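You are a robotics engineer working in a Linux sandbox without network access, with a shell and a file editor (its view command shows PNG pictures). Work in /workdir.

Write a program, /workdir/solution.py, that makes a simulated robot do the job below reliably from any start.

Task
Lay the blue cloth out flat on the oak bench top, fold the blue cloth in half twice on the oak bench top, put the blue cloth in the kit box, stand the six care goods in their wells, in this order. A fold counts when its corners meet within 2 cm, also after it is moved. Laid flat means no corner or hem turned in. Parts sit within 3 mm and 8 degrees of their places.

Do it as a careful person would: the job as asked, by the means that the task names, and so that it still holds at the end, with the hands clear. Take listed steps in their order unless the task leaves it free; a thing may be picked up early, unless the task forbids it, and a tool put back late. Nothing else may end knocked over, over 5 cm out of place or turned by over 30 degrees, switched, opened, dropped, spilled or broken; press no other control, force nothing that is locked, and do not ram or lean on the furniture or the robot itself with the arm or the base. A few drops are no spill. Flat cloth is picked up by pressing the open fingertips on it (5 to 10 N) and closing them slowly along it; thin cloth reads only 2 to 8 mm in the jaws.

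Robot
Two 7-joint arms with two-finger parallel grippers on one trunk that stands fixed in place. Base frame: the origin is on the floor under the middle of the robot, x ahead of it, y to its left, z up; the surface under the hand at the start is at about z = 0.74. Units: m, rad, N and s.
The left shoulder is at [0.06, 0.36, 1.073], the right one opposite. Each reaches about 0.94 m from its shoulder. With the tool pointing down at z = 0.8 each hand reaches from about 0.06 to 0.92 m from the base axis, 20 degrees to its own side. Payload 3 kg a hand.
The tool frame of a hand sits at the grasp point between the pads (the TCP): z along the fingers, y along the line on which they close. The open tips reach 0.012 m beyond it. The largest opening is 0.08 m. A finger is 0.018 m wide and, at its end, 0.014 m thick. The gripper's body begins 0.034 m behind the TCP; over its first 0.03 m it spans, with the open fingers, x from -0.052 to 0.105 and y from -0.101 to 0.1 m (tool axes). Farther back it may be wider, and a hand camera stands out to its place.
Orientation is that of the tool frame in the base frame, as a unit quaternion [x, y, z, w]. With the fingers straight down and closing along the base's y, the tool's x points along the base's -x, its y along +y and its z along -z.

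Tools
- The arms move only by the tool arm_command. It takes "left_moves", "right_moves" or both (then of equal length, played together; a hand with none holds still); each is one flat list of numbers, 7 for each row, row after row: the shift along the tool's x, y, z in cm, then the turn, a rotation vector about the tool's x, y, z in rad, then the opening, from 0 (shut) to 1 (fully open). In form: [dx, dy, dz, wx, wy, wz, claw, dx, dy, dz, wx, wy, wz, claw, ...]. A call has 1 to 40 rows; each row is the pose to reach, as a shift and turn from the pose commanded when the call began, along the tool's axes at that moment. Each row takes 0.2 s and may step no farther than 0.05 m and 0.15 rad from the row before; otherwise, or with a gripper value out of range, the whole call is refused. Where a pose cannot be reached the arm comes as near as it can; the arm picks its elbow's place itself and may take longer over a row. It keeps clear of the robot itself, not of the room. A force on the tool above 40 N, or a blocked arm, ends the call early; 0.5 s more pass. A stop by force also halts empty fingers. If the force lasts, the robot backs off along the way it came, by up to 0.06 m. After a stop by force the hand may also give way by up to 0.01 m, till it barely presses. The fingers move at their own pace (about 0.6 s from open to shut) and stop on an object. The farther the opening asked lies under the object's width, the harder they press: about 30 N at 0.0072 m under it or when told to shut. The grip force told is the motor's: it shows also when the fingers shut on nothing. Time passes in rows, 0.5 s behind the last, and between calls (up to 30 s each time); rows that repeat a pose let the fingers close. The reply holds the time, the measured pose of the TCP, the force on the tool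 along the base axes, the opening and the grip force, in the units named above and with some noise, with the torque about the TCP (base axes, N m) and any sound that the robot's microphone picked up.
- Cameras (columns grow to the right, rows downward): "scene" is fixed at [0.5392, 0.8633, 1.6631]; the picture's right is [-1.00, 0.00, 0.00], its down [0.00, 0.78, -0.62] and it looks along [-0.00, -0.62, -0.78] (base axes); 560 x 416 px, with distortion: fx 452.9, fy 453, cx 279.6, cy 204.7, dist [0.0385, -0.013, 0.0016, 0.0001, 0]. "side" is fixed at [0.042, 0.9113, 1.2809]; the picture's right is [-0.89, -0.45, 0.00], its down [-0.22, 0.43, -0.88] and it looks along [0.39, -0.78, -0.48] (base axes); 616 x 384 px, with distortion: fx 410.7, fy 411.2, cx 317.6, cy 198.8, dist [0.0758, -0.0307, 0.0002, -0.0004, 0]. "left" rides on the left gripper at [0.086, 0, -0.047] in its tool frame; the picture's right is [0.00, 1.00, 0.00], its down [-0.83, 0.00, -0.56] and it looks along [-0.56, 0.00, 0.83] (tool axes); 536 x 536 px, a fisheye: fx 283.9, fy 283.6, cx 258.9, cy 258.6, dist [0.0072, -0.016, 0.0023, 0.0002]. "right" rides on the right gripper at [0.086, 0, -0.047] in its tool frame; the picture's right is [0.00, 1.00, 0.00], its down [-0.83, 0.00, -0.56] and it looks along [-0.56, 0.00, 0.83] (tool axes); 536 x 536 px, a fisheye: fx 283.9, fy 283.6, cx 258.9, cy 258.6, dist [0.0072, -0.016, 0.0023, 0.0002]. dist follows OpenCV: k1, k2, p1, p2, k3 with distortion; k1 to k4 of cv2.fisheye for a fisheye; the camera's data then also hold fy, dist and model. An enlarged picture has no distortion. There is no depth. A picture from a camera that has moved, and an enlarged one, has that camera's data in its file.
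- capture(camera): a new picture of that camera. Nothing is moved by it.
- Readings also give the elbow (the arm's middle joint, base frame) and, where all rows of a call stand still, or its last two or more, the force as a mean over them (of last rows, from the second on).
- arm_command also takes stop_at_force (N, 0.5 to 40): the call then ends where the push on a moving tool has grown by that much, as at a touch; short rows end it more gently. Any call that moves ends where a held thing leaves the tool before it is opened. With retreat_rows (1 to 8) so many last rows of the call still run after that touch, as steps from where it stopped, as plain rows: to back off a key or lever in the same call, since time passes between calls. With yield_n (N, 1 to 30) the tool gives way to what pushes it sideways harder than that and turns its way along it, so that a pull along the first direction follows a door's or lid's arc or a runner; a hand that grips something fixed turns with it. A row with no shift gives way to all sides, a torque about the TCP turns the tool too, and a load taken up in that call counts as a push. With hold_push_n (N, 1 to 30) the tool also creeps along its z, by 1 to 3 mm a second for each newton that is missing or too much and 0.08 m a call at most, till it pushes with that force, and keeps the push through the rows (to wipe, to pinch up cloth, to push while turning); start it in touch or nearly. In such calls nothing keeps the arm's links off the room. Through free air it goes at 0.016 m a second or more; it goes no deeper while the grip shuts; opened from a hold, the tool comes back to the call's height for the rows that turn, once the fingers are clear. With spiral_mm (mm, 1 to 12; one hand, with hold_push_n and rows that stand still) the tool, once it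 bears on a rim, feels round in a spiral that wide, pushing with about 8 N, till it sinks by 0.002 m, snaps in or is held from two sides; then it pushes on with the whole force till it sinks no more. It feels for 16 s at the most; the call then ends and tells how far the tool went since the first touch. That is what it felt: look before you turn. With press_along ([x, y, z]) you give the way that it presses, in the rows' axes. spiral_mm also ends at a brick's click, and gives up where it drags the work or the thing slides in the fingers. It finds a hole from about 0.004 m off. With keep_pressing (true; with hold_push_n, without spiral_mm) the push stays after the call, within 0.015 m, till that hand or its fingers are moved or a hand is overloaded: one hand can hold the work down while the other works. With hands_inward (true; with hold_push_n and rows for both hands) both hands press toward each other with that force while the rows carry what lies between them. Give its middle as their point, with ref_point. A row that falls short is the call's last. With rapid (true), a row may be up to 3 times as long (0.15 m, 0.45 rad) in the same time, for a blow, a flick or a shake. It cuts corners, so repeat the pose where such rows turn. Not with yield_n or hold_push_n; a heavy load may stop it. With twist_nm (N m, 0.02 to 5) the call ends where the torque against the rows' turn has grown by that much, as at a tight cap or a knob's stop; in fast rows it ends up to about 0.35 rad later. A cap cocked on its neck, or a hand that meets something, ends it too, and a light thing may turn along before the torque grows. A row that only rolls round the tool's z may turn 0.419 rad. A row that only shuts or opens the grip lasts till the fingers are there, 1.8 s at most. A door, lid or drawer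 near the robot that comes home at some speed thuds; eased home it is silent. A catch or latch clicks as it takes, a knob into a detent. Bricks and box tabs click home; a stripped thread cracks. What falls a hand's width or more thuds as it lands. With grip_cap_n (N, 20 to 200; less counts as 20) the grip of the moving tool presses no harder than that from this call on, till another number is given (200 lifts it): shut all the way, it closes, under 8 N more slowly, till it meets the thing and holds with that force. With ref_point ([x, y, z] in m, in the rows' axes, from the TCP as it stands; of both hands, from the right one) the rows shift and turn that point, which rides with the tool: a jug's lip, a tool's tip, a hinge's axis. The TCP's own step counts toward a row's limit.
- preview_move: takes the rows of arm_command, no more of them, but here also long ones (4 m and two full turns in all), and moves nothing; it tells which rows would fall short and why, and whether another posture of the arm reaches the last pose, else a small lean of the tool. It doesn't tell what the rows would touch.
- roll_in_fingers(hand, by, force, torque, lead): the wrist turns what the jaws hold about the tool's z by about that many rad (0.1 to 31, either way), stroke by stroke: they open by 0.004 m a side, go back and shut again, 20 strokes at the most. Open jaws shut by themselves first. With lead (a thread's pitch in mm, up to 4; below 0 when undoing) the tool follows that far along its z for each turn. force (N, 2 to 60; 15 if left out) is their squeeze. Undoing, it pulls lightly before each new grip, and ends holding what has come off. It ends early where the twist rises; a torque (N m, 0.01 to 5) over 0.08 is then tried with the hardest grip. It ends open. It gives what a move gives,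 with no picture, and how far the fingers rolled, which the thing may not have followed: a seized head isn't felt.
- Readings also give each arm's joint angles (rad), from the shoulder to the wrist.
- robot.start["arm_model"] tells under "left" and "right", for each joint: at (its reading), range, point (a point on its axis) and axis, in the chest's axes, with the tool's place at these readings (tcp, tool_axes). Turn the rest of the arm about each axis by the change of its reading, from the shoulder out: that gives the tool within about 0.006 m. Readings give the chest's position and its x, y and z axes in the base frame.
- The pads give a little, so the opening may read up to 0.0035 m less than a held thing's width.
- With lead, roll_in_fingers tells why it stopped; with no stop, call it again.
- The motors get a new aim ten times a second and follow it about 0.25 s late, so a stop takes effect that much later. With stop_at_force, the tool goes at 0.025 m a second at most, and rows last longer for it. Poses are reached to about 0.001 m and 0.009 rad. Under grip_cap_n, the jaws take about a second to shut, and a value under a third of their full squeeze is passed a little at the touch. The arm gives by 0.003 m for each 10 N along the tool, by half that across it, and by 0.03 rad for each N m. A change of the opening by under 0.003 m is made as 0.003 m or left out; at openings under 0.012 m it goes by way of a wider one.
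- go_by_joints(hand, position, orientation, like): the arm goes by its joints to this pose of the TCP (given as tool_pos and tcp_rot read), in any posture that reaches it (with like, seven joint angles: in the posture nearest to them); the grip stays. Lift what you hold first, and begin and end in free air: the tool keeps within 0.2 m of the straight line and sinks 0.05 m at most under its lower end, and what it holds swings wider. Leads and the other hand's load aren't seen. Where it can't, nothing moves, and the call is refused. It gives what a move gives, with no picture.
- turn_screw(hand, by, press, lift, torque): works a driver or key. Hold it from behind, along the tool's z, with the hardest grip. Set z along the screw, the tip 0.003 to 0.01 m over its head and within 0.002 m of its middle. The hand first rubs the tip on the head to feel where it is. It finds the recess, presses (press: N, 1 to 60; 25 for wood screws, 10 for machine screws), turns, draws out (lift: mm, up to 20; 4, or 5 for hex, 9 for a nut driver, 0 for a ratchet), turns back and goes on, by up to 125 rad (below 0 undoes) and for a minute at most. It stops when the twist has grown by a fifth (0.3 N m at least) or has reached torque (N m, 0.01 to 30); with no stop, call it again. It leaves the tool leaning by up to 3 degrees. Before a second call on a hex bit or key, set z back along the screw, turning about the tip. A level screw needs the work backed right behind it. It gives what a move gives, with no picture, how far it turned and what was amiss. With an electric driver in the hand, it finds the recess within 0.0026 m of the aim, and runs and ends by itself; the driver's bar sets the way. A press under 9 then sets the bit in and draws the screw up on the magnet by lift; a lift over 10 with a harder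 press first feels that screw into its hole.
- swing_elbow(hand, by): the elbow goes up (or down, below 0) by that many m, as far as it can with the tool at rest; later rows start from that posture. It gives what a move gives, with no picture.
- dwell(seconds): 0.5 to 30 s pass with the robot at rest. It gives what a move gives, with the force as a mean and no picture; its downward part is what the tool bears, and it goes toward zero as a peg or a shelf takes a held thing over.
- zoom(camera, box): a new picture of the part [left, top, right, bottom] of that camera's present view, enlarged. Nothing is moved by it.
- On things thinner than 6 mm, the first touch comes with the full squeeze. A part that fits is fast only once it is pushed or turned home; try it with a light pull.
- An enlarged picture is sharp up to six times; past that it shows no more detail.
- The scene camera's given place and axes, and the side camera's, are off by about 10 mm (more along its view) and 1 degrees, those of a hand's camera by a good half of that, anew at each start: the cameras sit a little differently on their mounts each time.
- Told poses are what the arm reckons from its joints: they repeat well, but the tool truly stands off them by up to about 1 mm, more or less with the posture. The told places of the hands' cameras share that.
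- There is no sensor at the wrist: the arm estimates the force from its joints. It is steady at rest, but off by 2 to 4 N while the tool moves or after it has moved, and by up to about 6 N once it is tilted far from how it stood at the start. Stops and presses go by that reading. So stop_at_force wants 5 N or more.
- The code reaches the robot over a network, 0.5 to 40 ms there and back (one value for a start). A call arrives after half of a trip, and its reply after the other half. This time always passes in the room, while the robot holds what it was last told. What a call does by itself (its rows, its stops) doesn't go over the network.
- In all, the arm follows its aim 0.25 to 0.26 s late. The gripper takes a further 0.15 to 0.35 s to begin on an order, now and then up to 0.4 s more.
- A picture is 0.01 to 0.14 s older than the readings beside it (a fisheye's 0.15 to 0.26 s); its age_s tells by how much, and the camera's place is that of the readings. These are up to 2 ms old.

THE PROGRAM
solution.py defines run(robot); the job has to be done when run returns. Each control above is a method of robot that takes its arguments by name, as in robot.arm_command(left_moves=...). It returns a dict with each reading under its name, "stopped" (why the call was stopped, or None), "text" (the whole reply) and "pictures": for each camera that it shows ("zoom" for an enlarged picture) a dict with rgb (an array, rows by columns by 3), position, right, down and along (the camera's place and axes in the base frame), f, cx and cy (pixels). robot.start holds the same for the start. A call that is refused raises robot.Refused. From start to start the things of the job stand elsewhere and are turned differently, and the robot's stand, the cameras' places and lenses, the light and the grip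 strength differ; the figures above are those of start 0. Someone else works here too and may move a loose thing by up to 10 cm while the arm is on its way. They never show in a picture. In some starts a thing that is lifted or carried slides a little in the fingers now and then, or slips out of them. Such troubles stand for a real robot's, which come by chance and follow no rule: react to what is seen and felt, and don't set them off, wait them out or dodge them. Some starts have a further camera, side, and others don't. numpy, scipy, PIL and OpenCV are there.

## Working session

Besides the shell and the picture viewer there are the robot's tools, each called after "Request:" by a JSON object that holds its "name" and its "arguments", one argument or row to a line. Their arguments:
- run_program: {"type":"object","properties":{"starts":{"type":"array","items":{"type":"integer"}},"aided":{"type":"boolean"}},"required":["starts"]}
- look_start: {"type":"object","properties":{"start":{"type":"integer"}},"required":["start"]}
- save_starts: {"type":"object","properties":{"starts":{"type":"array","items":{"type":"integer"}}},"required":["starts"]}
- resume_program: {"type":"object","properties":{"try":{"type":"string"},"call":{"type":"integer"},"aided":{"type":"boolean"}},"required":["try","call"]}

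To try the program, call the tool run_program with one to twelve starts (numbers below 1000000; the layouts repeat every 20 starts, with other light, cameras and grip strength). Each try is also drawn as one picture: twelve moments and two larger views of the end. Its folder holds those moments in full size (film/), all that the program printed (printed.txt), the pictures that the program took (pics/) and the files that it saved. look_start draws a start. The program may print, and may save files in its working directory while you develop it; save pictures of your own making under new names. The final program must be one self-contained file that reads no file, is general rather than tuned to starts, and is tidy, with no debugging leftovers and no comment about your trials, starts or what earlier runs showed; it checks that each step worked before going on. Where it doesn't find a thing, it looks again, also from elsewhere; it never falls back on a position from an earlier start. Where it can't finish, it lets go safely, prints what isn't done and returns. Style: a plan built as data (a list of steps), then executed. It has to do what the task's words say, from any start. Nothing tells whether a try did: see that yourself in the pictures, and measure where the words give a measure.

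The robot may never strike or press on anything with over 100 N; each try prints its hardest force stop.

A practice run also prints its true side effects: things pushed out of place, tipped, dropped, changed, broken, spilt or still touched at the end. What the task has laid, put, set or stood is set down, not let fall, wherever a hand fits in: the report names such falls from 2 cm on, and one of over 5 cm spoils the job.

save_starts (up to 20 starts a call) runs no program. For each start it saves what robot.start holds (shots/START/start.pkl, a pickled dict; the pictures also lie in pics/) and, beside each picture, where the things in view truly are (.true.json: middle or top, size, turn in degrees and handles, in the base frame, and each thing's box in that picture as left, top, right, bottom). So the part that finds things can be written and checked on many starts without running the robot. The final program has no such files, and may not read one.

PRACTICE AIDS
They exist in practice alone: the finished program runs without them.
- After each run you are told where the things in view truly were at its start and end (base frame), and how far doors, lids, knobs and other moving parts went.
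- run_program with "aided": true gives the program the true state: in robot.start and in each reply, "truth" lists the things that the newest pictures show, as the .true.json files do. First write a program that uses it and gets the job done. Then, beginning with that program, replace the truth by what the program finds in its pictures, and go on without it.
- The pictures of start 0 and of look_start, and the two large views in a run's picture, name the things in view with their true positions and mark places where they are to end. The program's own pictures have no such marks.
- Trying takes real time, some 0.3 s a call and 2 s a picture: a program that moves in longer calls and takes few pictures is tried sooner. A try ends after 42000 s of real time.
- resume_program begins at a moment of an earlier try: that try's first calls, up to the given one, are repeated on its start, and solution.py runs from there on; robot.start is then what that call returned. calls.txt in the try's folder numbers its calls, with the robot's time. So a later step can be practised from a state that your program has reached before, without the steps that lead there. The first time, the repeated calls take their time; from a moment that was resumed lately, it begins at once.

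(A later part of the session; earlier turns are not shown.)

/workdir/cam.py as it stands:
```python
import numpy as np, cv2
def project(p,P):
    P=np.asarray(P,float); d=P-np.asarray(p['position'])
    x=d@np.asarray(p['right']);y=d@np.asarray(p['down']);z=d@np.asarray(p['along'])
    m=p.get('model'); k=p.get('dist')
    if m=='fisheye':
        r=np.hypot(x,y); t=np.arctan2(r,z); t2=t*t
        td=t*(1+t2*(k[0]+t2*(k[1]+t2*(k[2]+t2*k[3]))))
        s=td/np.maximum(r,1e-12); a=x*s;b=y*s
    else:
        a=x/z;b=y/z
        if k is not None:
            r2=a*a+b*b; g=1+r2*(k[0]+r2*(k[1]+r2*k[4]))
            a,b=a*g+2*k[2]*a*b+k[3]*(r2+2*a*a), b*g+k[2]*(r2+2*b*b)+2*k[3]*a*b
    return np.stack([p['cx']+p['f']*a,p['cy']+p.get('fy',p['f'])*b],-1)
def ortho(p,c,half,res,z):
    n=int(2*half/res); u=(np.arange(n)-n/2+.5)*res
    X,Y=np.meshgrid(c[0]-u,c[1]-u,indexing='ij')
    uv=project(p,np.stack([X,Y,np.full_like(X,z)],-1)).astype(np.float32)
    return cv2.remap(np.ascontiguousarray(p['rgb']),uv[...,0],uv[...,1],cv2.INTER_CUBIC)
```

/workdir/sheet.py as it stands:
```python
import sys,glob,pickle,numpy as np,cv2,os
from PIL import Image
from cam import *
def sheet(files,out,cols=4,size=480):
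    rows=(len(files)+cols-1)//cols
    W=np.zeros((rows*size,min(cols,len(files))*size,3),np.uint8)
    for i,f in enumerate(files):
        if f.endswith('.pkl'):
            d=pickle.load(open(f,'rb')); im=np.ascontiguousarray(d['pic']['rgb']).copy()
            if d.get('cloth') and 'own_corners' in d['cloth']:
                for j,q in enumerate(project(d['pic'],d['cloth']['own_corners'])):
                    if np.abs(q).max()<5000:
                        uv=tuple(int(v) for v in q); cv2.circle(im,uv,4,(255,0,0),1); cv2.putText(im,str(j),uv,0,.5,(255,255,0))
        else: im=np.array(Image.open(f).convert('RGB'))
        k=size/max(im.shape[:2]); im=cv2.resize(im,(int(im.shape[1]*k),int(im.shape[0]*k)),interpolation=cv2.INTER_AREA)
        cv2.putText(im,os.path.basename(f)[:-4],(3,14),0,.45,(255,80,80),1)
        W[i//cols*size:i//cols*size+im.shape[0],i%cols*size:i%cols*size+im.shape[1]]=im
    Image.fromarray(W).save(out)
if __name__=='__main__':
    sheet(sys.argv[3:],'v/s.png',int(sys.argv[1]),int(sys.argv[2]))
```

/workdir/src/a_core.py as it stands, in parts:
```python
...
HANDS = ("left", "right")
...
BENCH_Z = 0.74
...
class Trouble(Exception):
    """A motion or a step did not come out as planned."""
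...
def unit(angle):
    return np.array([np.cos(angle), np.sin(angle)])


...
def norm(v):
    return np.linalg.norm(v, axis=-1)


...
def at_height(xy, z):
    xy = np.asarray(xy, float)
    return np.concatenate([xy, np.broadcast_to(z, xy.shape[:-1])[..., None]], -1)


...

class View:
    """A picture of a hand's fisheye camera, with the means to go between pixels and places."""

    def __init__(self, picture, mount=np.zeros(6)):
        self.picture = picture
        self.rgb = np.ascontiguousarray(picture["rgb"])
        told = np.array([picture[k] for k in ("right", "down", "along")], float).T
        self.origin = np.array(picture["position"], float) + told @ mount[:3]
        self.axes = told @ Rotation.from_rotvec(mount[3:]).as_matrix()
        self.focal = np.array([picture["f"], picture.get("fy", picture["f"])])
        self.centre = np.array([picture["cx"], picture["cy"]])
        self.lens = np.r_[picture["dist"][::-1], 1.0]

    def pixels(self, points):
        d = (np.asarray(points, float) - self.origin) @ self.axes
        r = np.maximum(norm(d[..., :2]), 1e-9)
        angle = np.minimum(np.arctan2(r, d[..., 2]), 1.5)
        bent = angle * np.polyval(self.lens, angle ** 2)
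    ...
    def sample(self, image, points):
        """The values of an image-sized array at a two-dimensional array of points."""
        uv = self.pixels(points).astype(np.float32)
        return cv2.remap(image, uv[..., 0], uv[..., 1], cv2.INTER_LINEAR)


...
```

View /workdir/v/s.png

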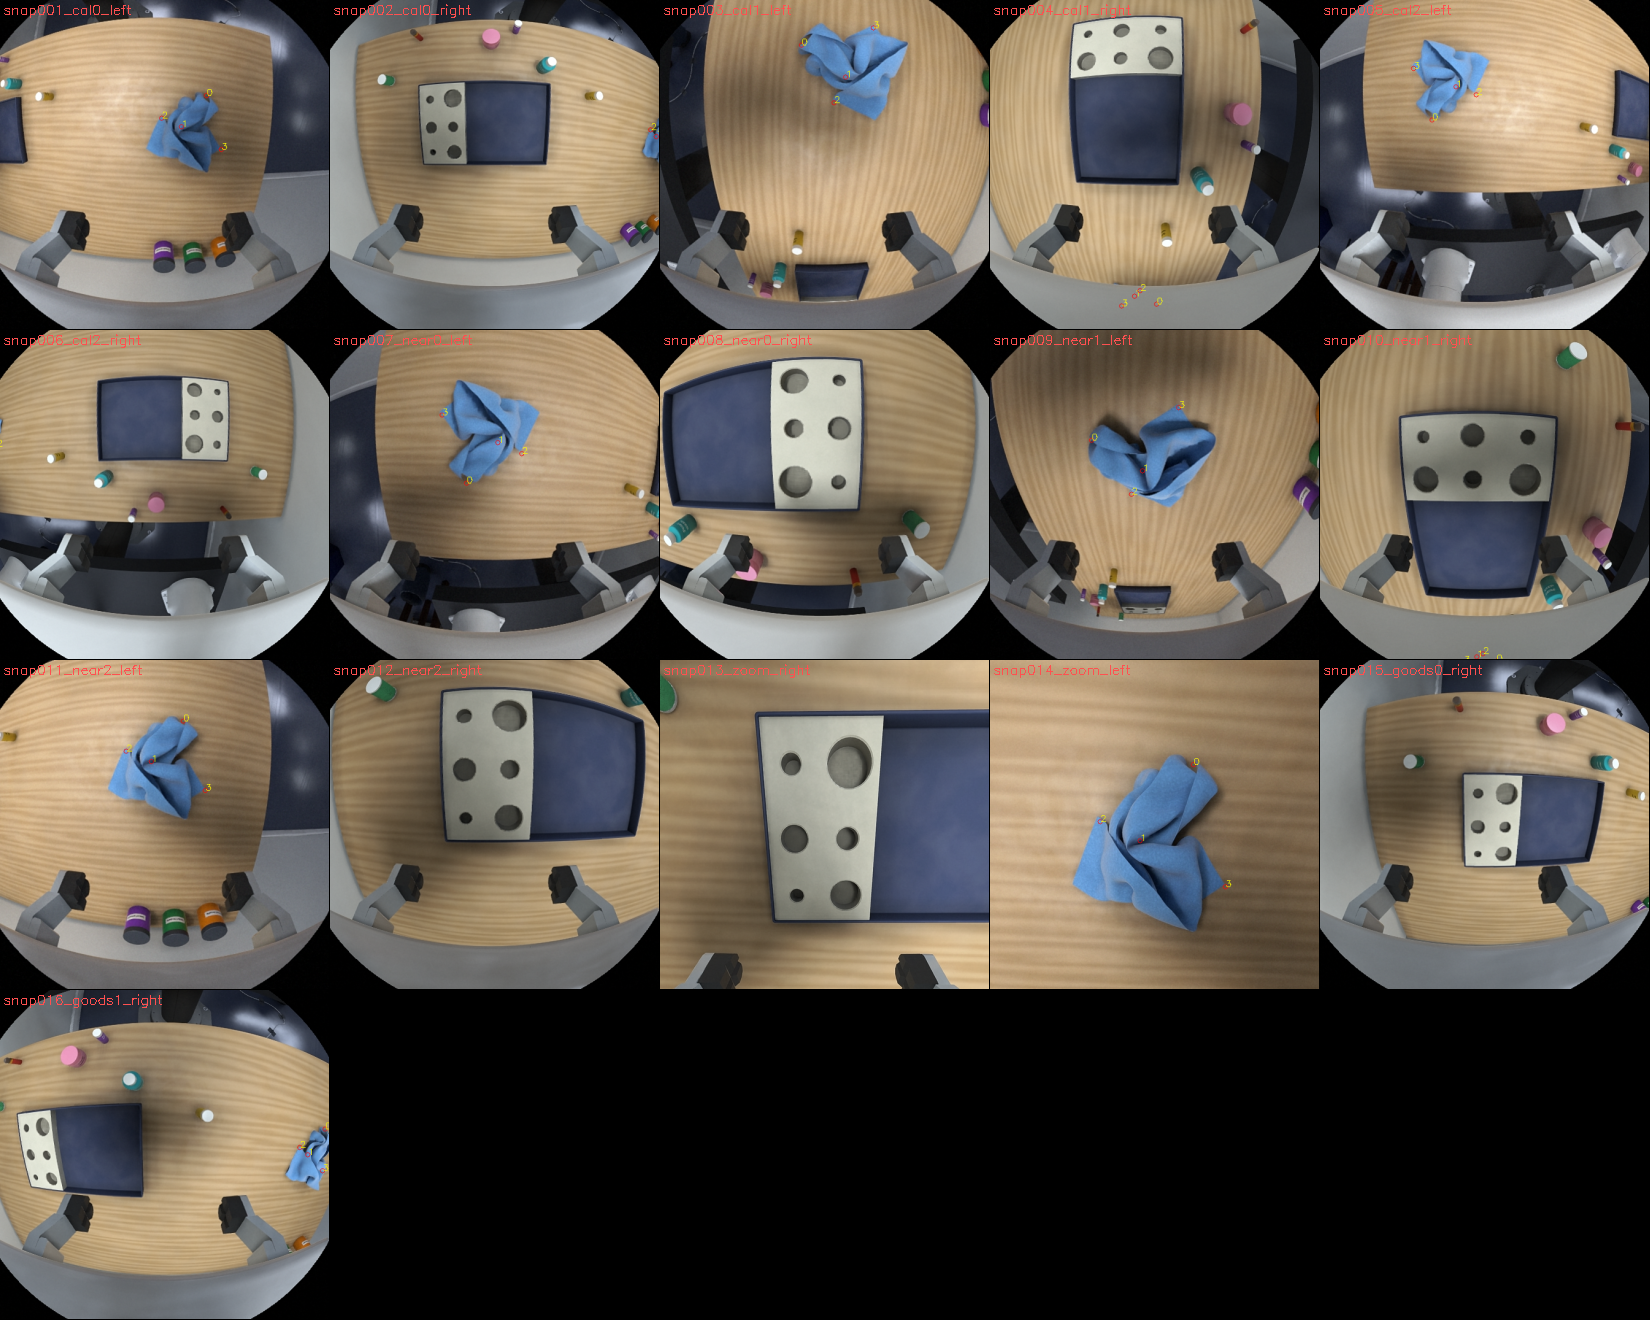

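```bash
cd /workdir; python3 sheet.py 4 400 runs/006_start*/snap002*.pkl
```

```text
(no output)
```

View /workdir/v/s.png

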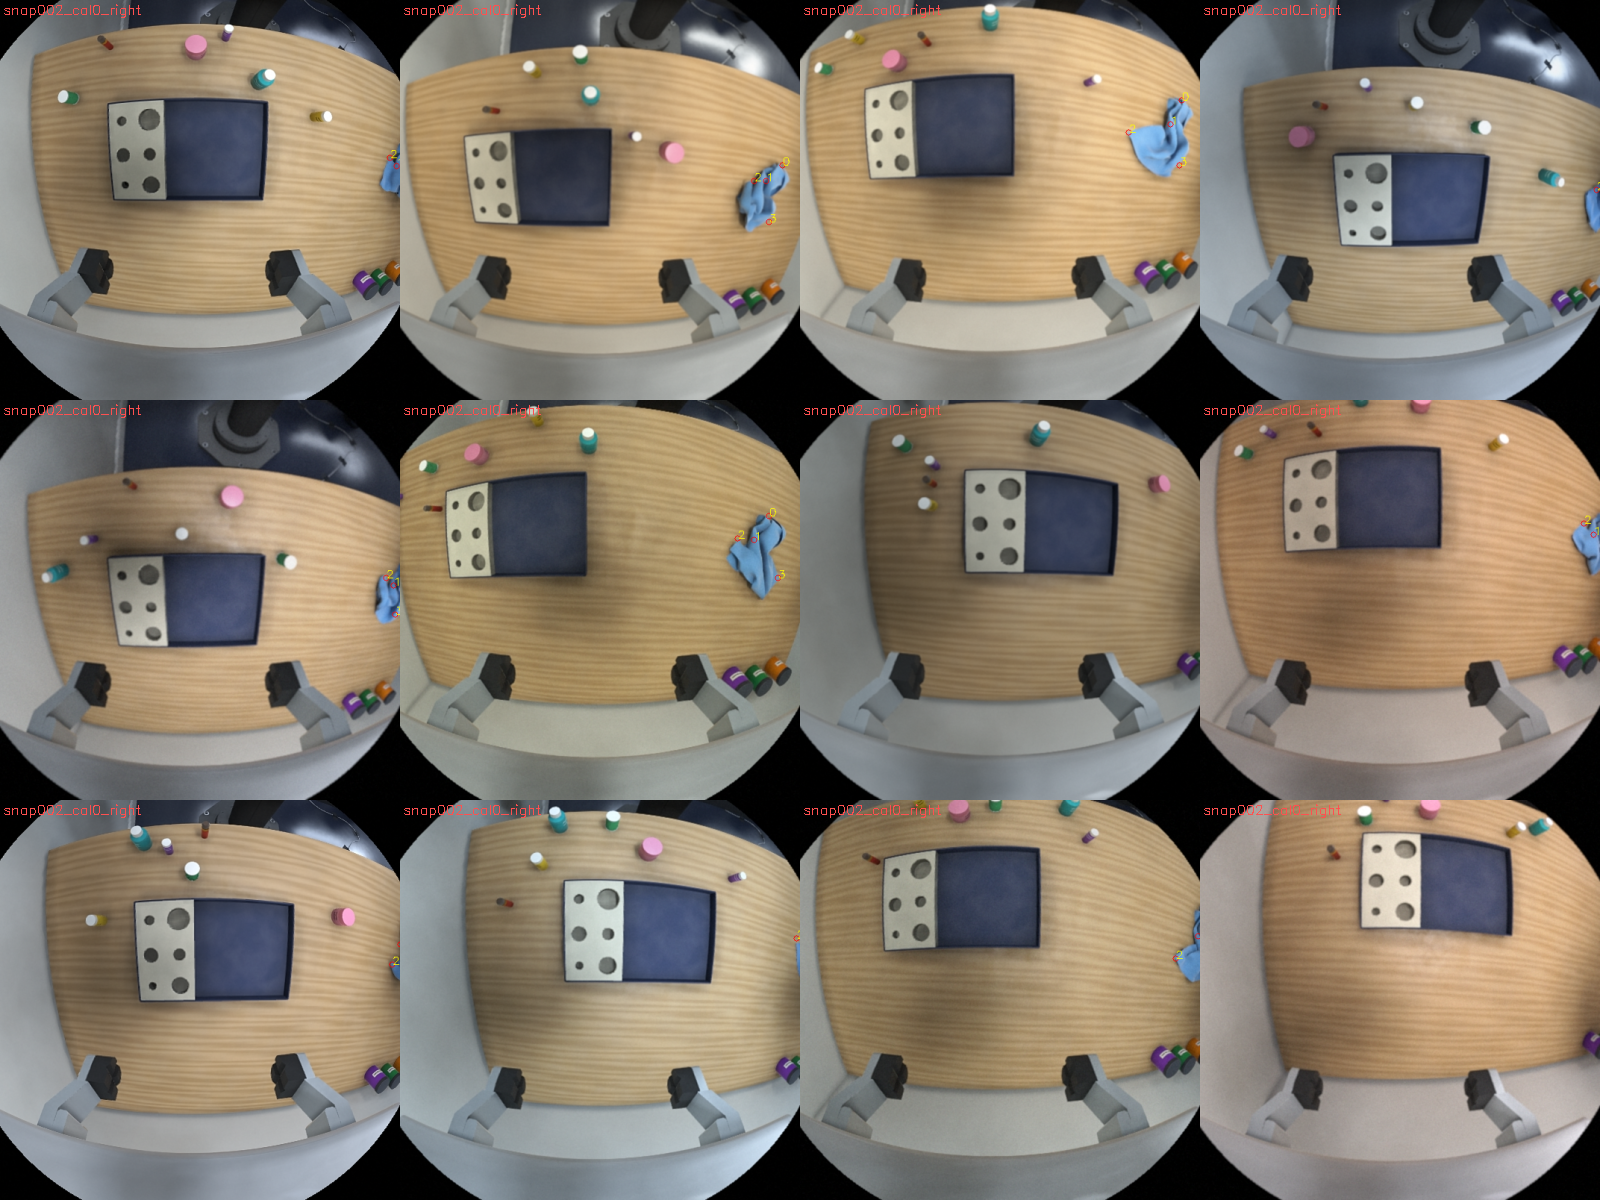

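```bash
cd /workdir && python3 - <<'EOF'
import re
s=open('src/a_core.py').read()
s=s.replace('''        self.picture = picture
        self.rgb = np.ascontiguousarray(picture["rgb"])
        told = np.array([picture[k] for k in ("right", "down", "along")], float).T
        self.origin = np.array(picture["position"], float) + told @ mount[:3]
        self.axes = told @ Rotation.from_rotvec(mount[3:]).as_matrix()
        self.focal = np.array([picture["f"], picture.get("fy", picture["f"])])
        self.centre = np.array([picture["cx"], picture["cy"]])
        self.lens = np.r_[picture["dist"][::-1], 1.0]
''','''        self.picture = picture
        self.colour = balanced(picture["rgb"])
        self.focal = np.array([picture["f"], picture.get("fy", picture["f"])])
        self.centre = np.array([picture["cx"], picture["cy"]])
        self.lens = np.r_[picture["dist"][::-1], 1.0]
        self.remount(mount)

    def remount(self, mount):
        """Corrects the told camera place by a shift and a turn, both in the camera's axes."""
        told = np.array([self.picture[k] for k in ("right", "down", "along")], float).T
        self.origin = np.array(self.picture["position"], float) + told @ mount[:3]
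        self.axes = told @ Rotation.from_rotvec(mount[3:]).as_matrix()
''')
s=s.replace('''class View:''','''OAK = np.array([190.0, 155.0, 110.0])


def balanced(rgb):
    """The picture, smoothed a little and scaled so that the bench top has its usual colour."""
    image = cv2.GaussianBlur(np.asarray(rgb, np.float32), (0, 0), 0.7)
    r, g, b = np.moveaxis(image, -1, 0)
    oak = (r > 50) & (r > g) & (g > 1.08 * b) & (r > 1.25 * b)
    gain = OAK / np.median(image[oak], axis=0) if oak.sum() > 500 else 1.0
    return (image * gain).astype(np.float32)


def warmth(colour):
    """About 0.26 on oak, near 0 on grey things, below 0 on blue ones."""
    return (colour[..., 0] - colour[..., 2]) / (colour[..., 0] + colour[..., 2] + 10)


def largest_blob(mask):
    _, labels, stats, _ = cv2.connectedComponentsWithStats(mask.astype(np.uint8))
    return labels == 1 + np.argmax(stats[1:, cv2.CC_STAT_AREA]) if len(stats) > 1 else labels > 0


class View:''')
open('src/a_core.py','w').write(s)
EOF
cat > src/b_bench.py <<'EOF'

# ---------------------------------------------------------------- the bench, and the cameras' mounts

OUTWARD = np.array([[-1.0, 0.0], [1.0, 0.0], [0.0, -1.0], [0.0, 1.0]])     # near, far, right, left edge


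def rough_edges(views):
    """How far the oak top extends along each outward direction."""
    extents = []
    for view in views:
        rows, columns = np.nonzero(largest_blob(warmth(view.colour) > 0.16))
        if len(rows) > 2000:
            places = view.places(np.c_[columns, rows], BENCH_Z)
            places = places[norm(places - view.origin[:2]) < 0.7]
            extents.append(np.percentile(places @ OUTWARD.T, 99.9, axis=0))
    if len(extents) < 4:
        raise Trouble("the bench top is not in view")
    return np.sort(extents, axis=0)[-2]


def edge_pixels(view, edges, k):
    """Pixels on one edge of the bench top, and how many metres each spans across the edge."""
    out, along = OUTWARD[k], OUTWARD[3 if k < 2 else 1]
    low, high = (-edges[2], edges[3]) if k < 2 else (-edges[0], edges[1])
    across = edges[k] + np.arange(-0.04, 0.04, 0.0005)
    points = np.arange(low + 0.02, high - 0.02, 0.005)[:, None, None] * along + across[:, None] * out
    strip = view.sample(view.colour, at_height(points, BENCH_Z))
    drop = -cv2.Sobel(cv2.GaussianBlur(strip[..., 0] - strip[..., 2], (0, 0), 2), -1, 1, 0)
    at = 20 + np.argmax(drop[:, 20:-20], axis=1)
    line = np.arange(len(at))
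    found = at_height(points[line, at], BENCH_Z)
    pixels = view.pixels(found)
    tangent = view.pixels(found + at_height(along, 0) * 0.001) - pixels
    step = view.pixels(found + at_height(out, 0) * 0.001) - pixels
    scale = 0.001 * norm(tangent) / (np.abs(tangent[:, 0] * step[:, 1] - tangent[:, 1] * step[:, 0]) + 1e-9)
    good = ((warmth(strip[line, at - 16]) > 0.18) & (warmth(strip[line, at + 16]) < 0.12)
            & (norm(pixels - view.centre) < 0.53 * len(view.colour)) & (scale < 0.006)
            & (pixels.min(1) > 8) & (pixels.max(1) < len(view.colour) - 8)
            & (view.origin[:2] @ out < edges[k] - 0.02))
    return pixels[good], scale[good]


def calibrate(views):
    """The error of each hand camera's mount, and the bench's edges, from views at several yaws."""
    edges = rough_edges([v for hand in HANDS for v in views[hand]])
    seen = [(view, k, *edge_pixels(view, edges, k)) for hand in HANDS for view in views[hand] for k in range(4)]

    def misses(x):
        for hand, mount in zip(HANDS, x[:12].reshape(2, 6)):
            for view in views[hand]:
                view.remount(mount)
        outward = OUTWARD @ np.array([unit(x[16]), unit(x[16] + np.pi / 2)])
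        off = [(view.places(pixels, BENCH_Z) @ outward[k] - x[12 + k]) / scale for view, k, pixels, scale in seen]
        return np.concatenate(off + [x[:12] / 0.01])

    x = np.r_[np.zeros(12), edges, 0.0]
    for tolerance in (6.0, 1.5, 0.5):
        x = least_squares(misses, x, loss="cauchy", f_scale=tolerance, x_scale=0.01).x
    if np.median(np.abs(misses(x))) > 1.0:
        raise Trouble("the bench's edges do not agree between the views")
    return dict(zip(HANDS, x[:12].reshape(2, 6))), x[12:16] * [-1, 1, -1, 1]

EOF
cat > off.py <<'EOF'
import pickle,glob,sys,numpy as np,cv2,types
from PIL import Image
np.set_printoptions(precision=2,suppress=True,linewidth=200)
S=types.ModuleType('S'); exec(compile(''.join(open(f).read() for f in sorted(glob.glob('src/*.py'))),'src','exec'),S.__dict__)
def load(f): return pickle.load(open(f,'rb'))
def snaps(run,pat): return [load(f) for f in sorted(glob.glob(f'{run}/snap*{pat}*.pkl'))]
def runs(n): return sorted(glob.glob(f'runs/{n:03d}_start*'),key=lambda r:int(r.split('start')[1]))
def true(sid): 
    return {t['name']:t for t in __import__('json').load(open(glob.glob(f'shots/{sid%20}/pics/*scene.true.json')[0]))['things']}
def grid(ims,cols,out='v/s.png'):
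    h=max(i.shape[0] for i in ims);w=max(i.shape[1] for i in ims); W=np.zeros((-(-len(ims)//cols)*h,cols*w,3),np.uint8)
    for k,i in enumerate(ims):
        i=np.clip(i,0,255).astype(np.uint8)
        if i.ndim==2: i=np.dstack([i]*3)
        W[k//cols*h:k//cols*h+i.shape[0],k%cols*w:k%cols*w+i.shape[1]]=i
    Image.fromarray(W).save(out)
EOF
cat > t1.py <<'EOF'
from off import *
import time
M={}
for r in runs(6):
    sid=int(r.split('start')[1]); t=time.time()
    V={h:[S.View(d['pic']) for d in snaps(r,'cal?_'+h)] for h in S.HANDS}
    rough=S.rough_edges(V['left']+V['right'])*[-1,1,-1,1]
    m,e=S.calibrate(V); M[sid]=m
    B=true(sid)['oak bench top']['top']; T=np.array([B[0]-.34,B[0]+.34,B[1]-.59,B[1]+.59])
    V2={h:[S.View(d['pic']) for d in snaps(r,h) if d['pic'].get('model')=='fisheye'] for h in S.HANDS}
    m2,e2=S.calibrate(V2)
    print(sid,'rough',(rough-T)*1000,'fine',(e-T)*1000,'L',m['left']*1000,'R',m['right']*1000,round(time.time()-t,1))
    print('     all views: dL',(m2['left']-m['left'])*1000,'dR',(m2['right']-m['right'])*1000,(e2-T)*1000)
pickle.dump(M,open('mounts6.pkl','wb'))
EOF
python3 t1.py
```

```text
0 rough [-17.09   3.41  -2.67   6.46] fine [-8.34  9.05 -8.2   8.73] L [ 1.53  2.38  6.59 -4.42  7.3  -5.56] R [ 3.79  4.43 -2.23 -1.31 -4.93 -4.35] 4.4
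     all views: dL [-0.    0.28 -0.59  0.15  0.06  0.2 ] dR [-0.72  0.78 -0.98  0.86  0.71  0.74] [-8.84  9.79 -8.98  9.54]
1 rough [-11.84  -3.48  -2.47   8.72] fine [-12.08  11.44 -13.23  11.32] L [  0.17   3.52  -2.21  -3.93   2.8  -12.61] R [ 5.18  1.06 -8.24 -3.75 -3.5  -2.53] 4.3
     all views: dL [-1.07 -0.48  2.41  0.81  1.64  0.67] dR [-0.14 -1.06  2.52 -1.05  0.7   1.42] [-11.07   7.58  -8.3   10.23]
2 rough [-16.99  10.71  -7.87  10.9 ] fine [ 425.08 -484.82  419.32 -240.23] L [  -0.63 -228.41  347.16    2.38  -42.96  -23.2 ] R [  -0.27 -228.08  347.2    -3.37   42.96   12.64] 3.7
     all views: dL [   1.24  228.04 -342.7    -0.27   49.18   13.9 ] dR [   4.42  227.51 -346.91   -3.98  -47.59   -9.57] [-9.35  9.11 -9.57  9.39]
3 rough [-14.28  -8.7   -2.83  -5.45] fine [-7.53  8.7  -7.51  9.57] L [-1.8   6.87 -5.34 -3.36 15.01 -4.86] R [ 0.73  1.   -1.65 -8.71 -7.67 11.62] 3.2
     all views: dL [ 0.09  0.15 -1.12 -0.5  -0.1   0.27] dR [-0.01  0.72 -1.61  0.67 -0.6   0.61] [-8.33 10.4  -8.52 10.76]
5 rough [-15.75  -1.1    0.25  -0.5 ] fine [-6.52  7.97 -7.76  6.51] L [ 7.87  6.04  0.12 -3.51 -2.72 -6.8 ] R [-0.54 -6.11 -7.6  10.07 -6.07 -1.02] 3.5
     all views: dL [ 0.92  1.29 -2.22  0.63 -1.06  0.15] dR [-0.4   1.14 -1.63  0.22  0.82  0.42] [-8.37 10.44 -9.12  9.3 ]
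7 rough [-11.87  10.96   3.28   9.54] fine [ 423.03 -484.86  419.46 -238.38] L [   1.15 -227.97  346.38   -3.46  -31.2   -21.17] R [   1.33 -226.87  347.59    1.71   57.12   17.74] 5.3
     all views: dL [  -1.56  230.43 -345.64    0.9    30.05   11.6 ] dR [   3.43  229.77 -350.38   -3.99  -53.62  -14.67] [-12.27   9.89  -9.97   9.79]
8 rough [-15.31  10.3   -1.85   2.18] fine [ 472.37 -431.21  269.21 -389.16] L [  -1.33 -225.    347.93    8.43   13.14    7.48] R [  -0.38 -225.07  346.8     8.53  -18.9   -12.44] 4.3
     all views: dL [   4.13  227.43 -351.51   -1.29  -19.7    -3.92] dR [   0.28  217.85 -356.55   -1.5    22.05    8.1 ] [-11.05  10.24  -8.11  10.54]
11 rough [-15.59   4.51   1.43   6.49] fine [-8.71  7.04 -7.98  7.26] L [1.45 0.53 3.76 9.3  8.02 2.19] R [-2.42 -0.65 -5.79 -2.66  1.71  6.84] 3.6
     all views: dL [-0.24 -0.02 -0.83 -0.37  0.32  0.04] dR [-0.26 -0.23 -1.17 -0.7   0.11  0.89] [-9.42  7.87 -9.35  7.9 ]
12 rough [-13.55   5.67  -4.81  14.57] fine [-8.86  2.61 -4.83  6.69] L [-2.54 -1.96 12.06  1.68  1.32  0.13] R [ 3.9  -0.49  4.37 -9.11 -1.64  4.8 ] 4.1
     all views: dL [ 0.57  1.68 -4.61  0.77 -0.6  -0.19] dR [-0.42  2.58 -4.82  2.55  0.27 -0.01] [-10.43   8.52  -9.02  11.34]
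15 rough [-13.56   6.79  -1.67   1.27] fine [-10.59   5.72  -6.17   9.74] L [-3.41 -2.79  1.79  0.15 -9.76  1.02] R [  6.15  -1.79   1.22 -10.34  -2.08   9.23] 4.7
     all views: dL [ 0.3   1.28 -1.36  1.66  0.48 -2.68] dR [-2.24 -0.36 -1.03  1.45  3.41 -1.79] [-10.29   8.38  -8.66   9.67]
16 rough [-12.41   1.59   0.28   8.27] fine [-9.01  5.38 -4.71  8.73] L [ -3.62   1.88  -5.07 -17.87   4.45   1.33] R [ 0.4   3.32  1.95  6.32 -3.31 -5.39] 5.0
     all views: dL [ 0.14  1.17 -1.75  0.95 -0.89  1.14] dR [-0.05  0.84 -2.43 -0.37  0.13  1.3 ] [-10.95   7.23  -7.57  10.3 ]
17 rough [-18.47   1.07   0.26   3.61] fine [-9.24  6.07 -7.49  6.89] L [-4.95  4.07 -1.19 13.24  6.94  5.59] R [ -2.62   2.32   0.64 -10.68  -9.56  -8.3 ] 4.3
     all views: dL [ 0.26  0.59 -1.21  0.03 -0.16  0.61] dR [-0.79  0.36 -1.65 -0.26  0.74  1.33] [-10.25   7.81  -8.03   8.9 ]
```

```bash
cd /workdir && cat > t2.py <<'EOF'
from off import *
M=load('mounts6.pkl'); ims=[]
for sid in (0,1,12,16):
    r=f'runs/006_start{sid}'; B=true(sid)['oak bench top']['top']
    for d in snaps(r,'near?_right')+snaps(r,'cal0_right'):
        v=S.View(d['pic'],M[sid]['right'])
        X,Y=np.meshgrid(B[0]-.09+np.arange(.11,-.11,-.0005),B[1]-.323+np.arange(.09,-.09,-.0005),indexing='ij')
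        ims.append(v.sample(v.colour,np.stack([X,Y,X*0+.764],-1))*.9)
grid(ims[:4]+ims[4:8]+ims[8:12],4)
EOF
python3 t2.py
```

```text
(no output)
```

View /workdir/v/s.png

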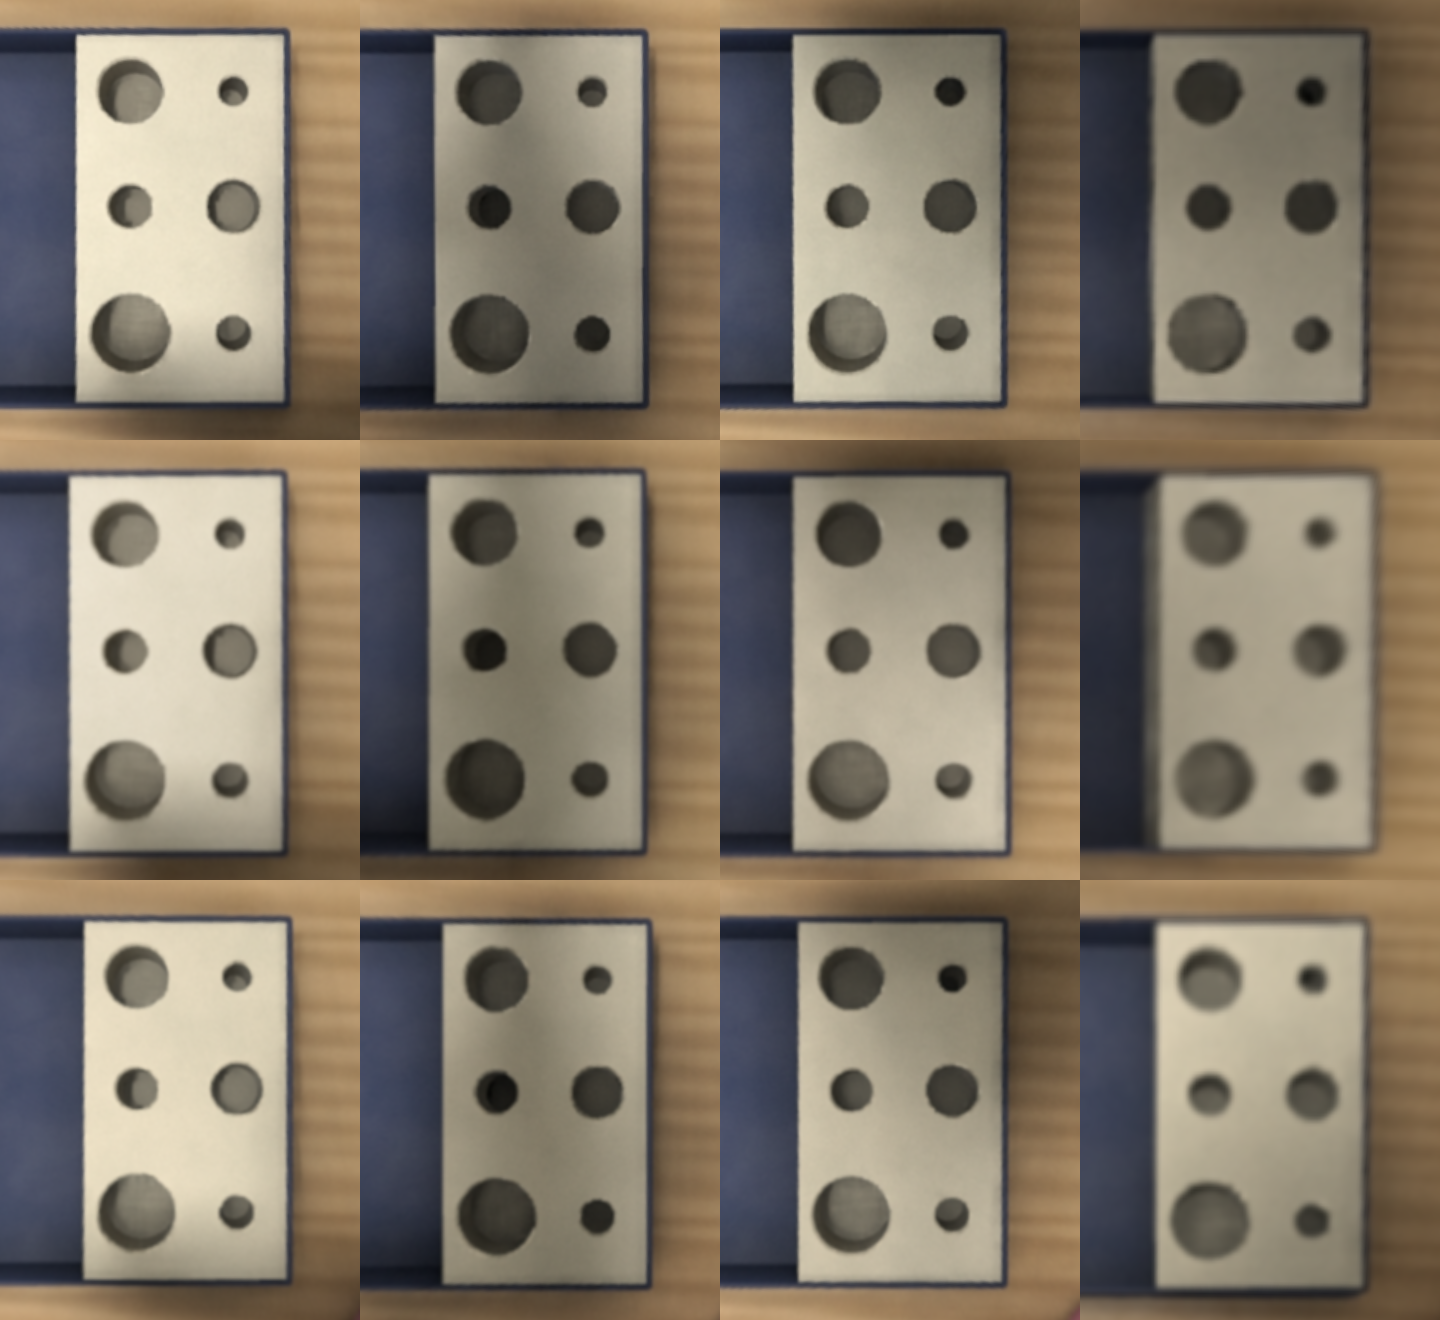

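```bash
cd /workdir && cat > t3.py <<'EOF'
from off import *
M=load('mounts6.pkl'); ims=[]
names=['teal wash bottle','yellow wax stick','pink polish jar','red dusting brush','green silk reel','purple pearl vial']
for sid in (0,1,12,16,17):
    r=f'runs/006_start{sid}'; T=true(sid); V=[S.View(d['pic'],M[sid]['right']) for d in snaps(r,'_right') if d['pic'].get('model')=='fisheye']
    for n in names:
        c=np.array(T[n]['centre']); ok=[v for v in V if S.norm(v.pixels(c)-v.centre)<215 and v.pixels(c)[1]<340]
        for v in (min(ok,key=lambda v:S.norm(v.origin-c)),min(ok,key=lambda v:S.norm(v.origin[:2]-c[:2]))):
            u=v.pixels(c); ims.append(cv2.resize(cv2.getRectSubPix(np.clip(v.colour,0,255).astype(np.uint8),(70,70),tuple(map(float,u))),(130,130),interpolation=cv2.INTER_CUBIC))
grid(ims,12)
EOF
python3 t3.py
```

```text
(no output)
```

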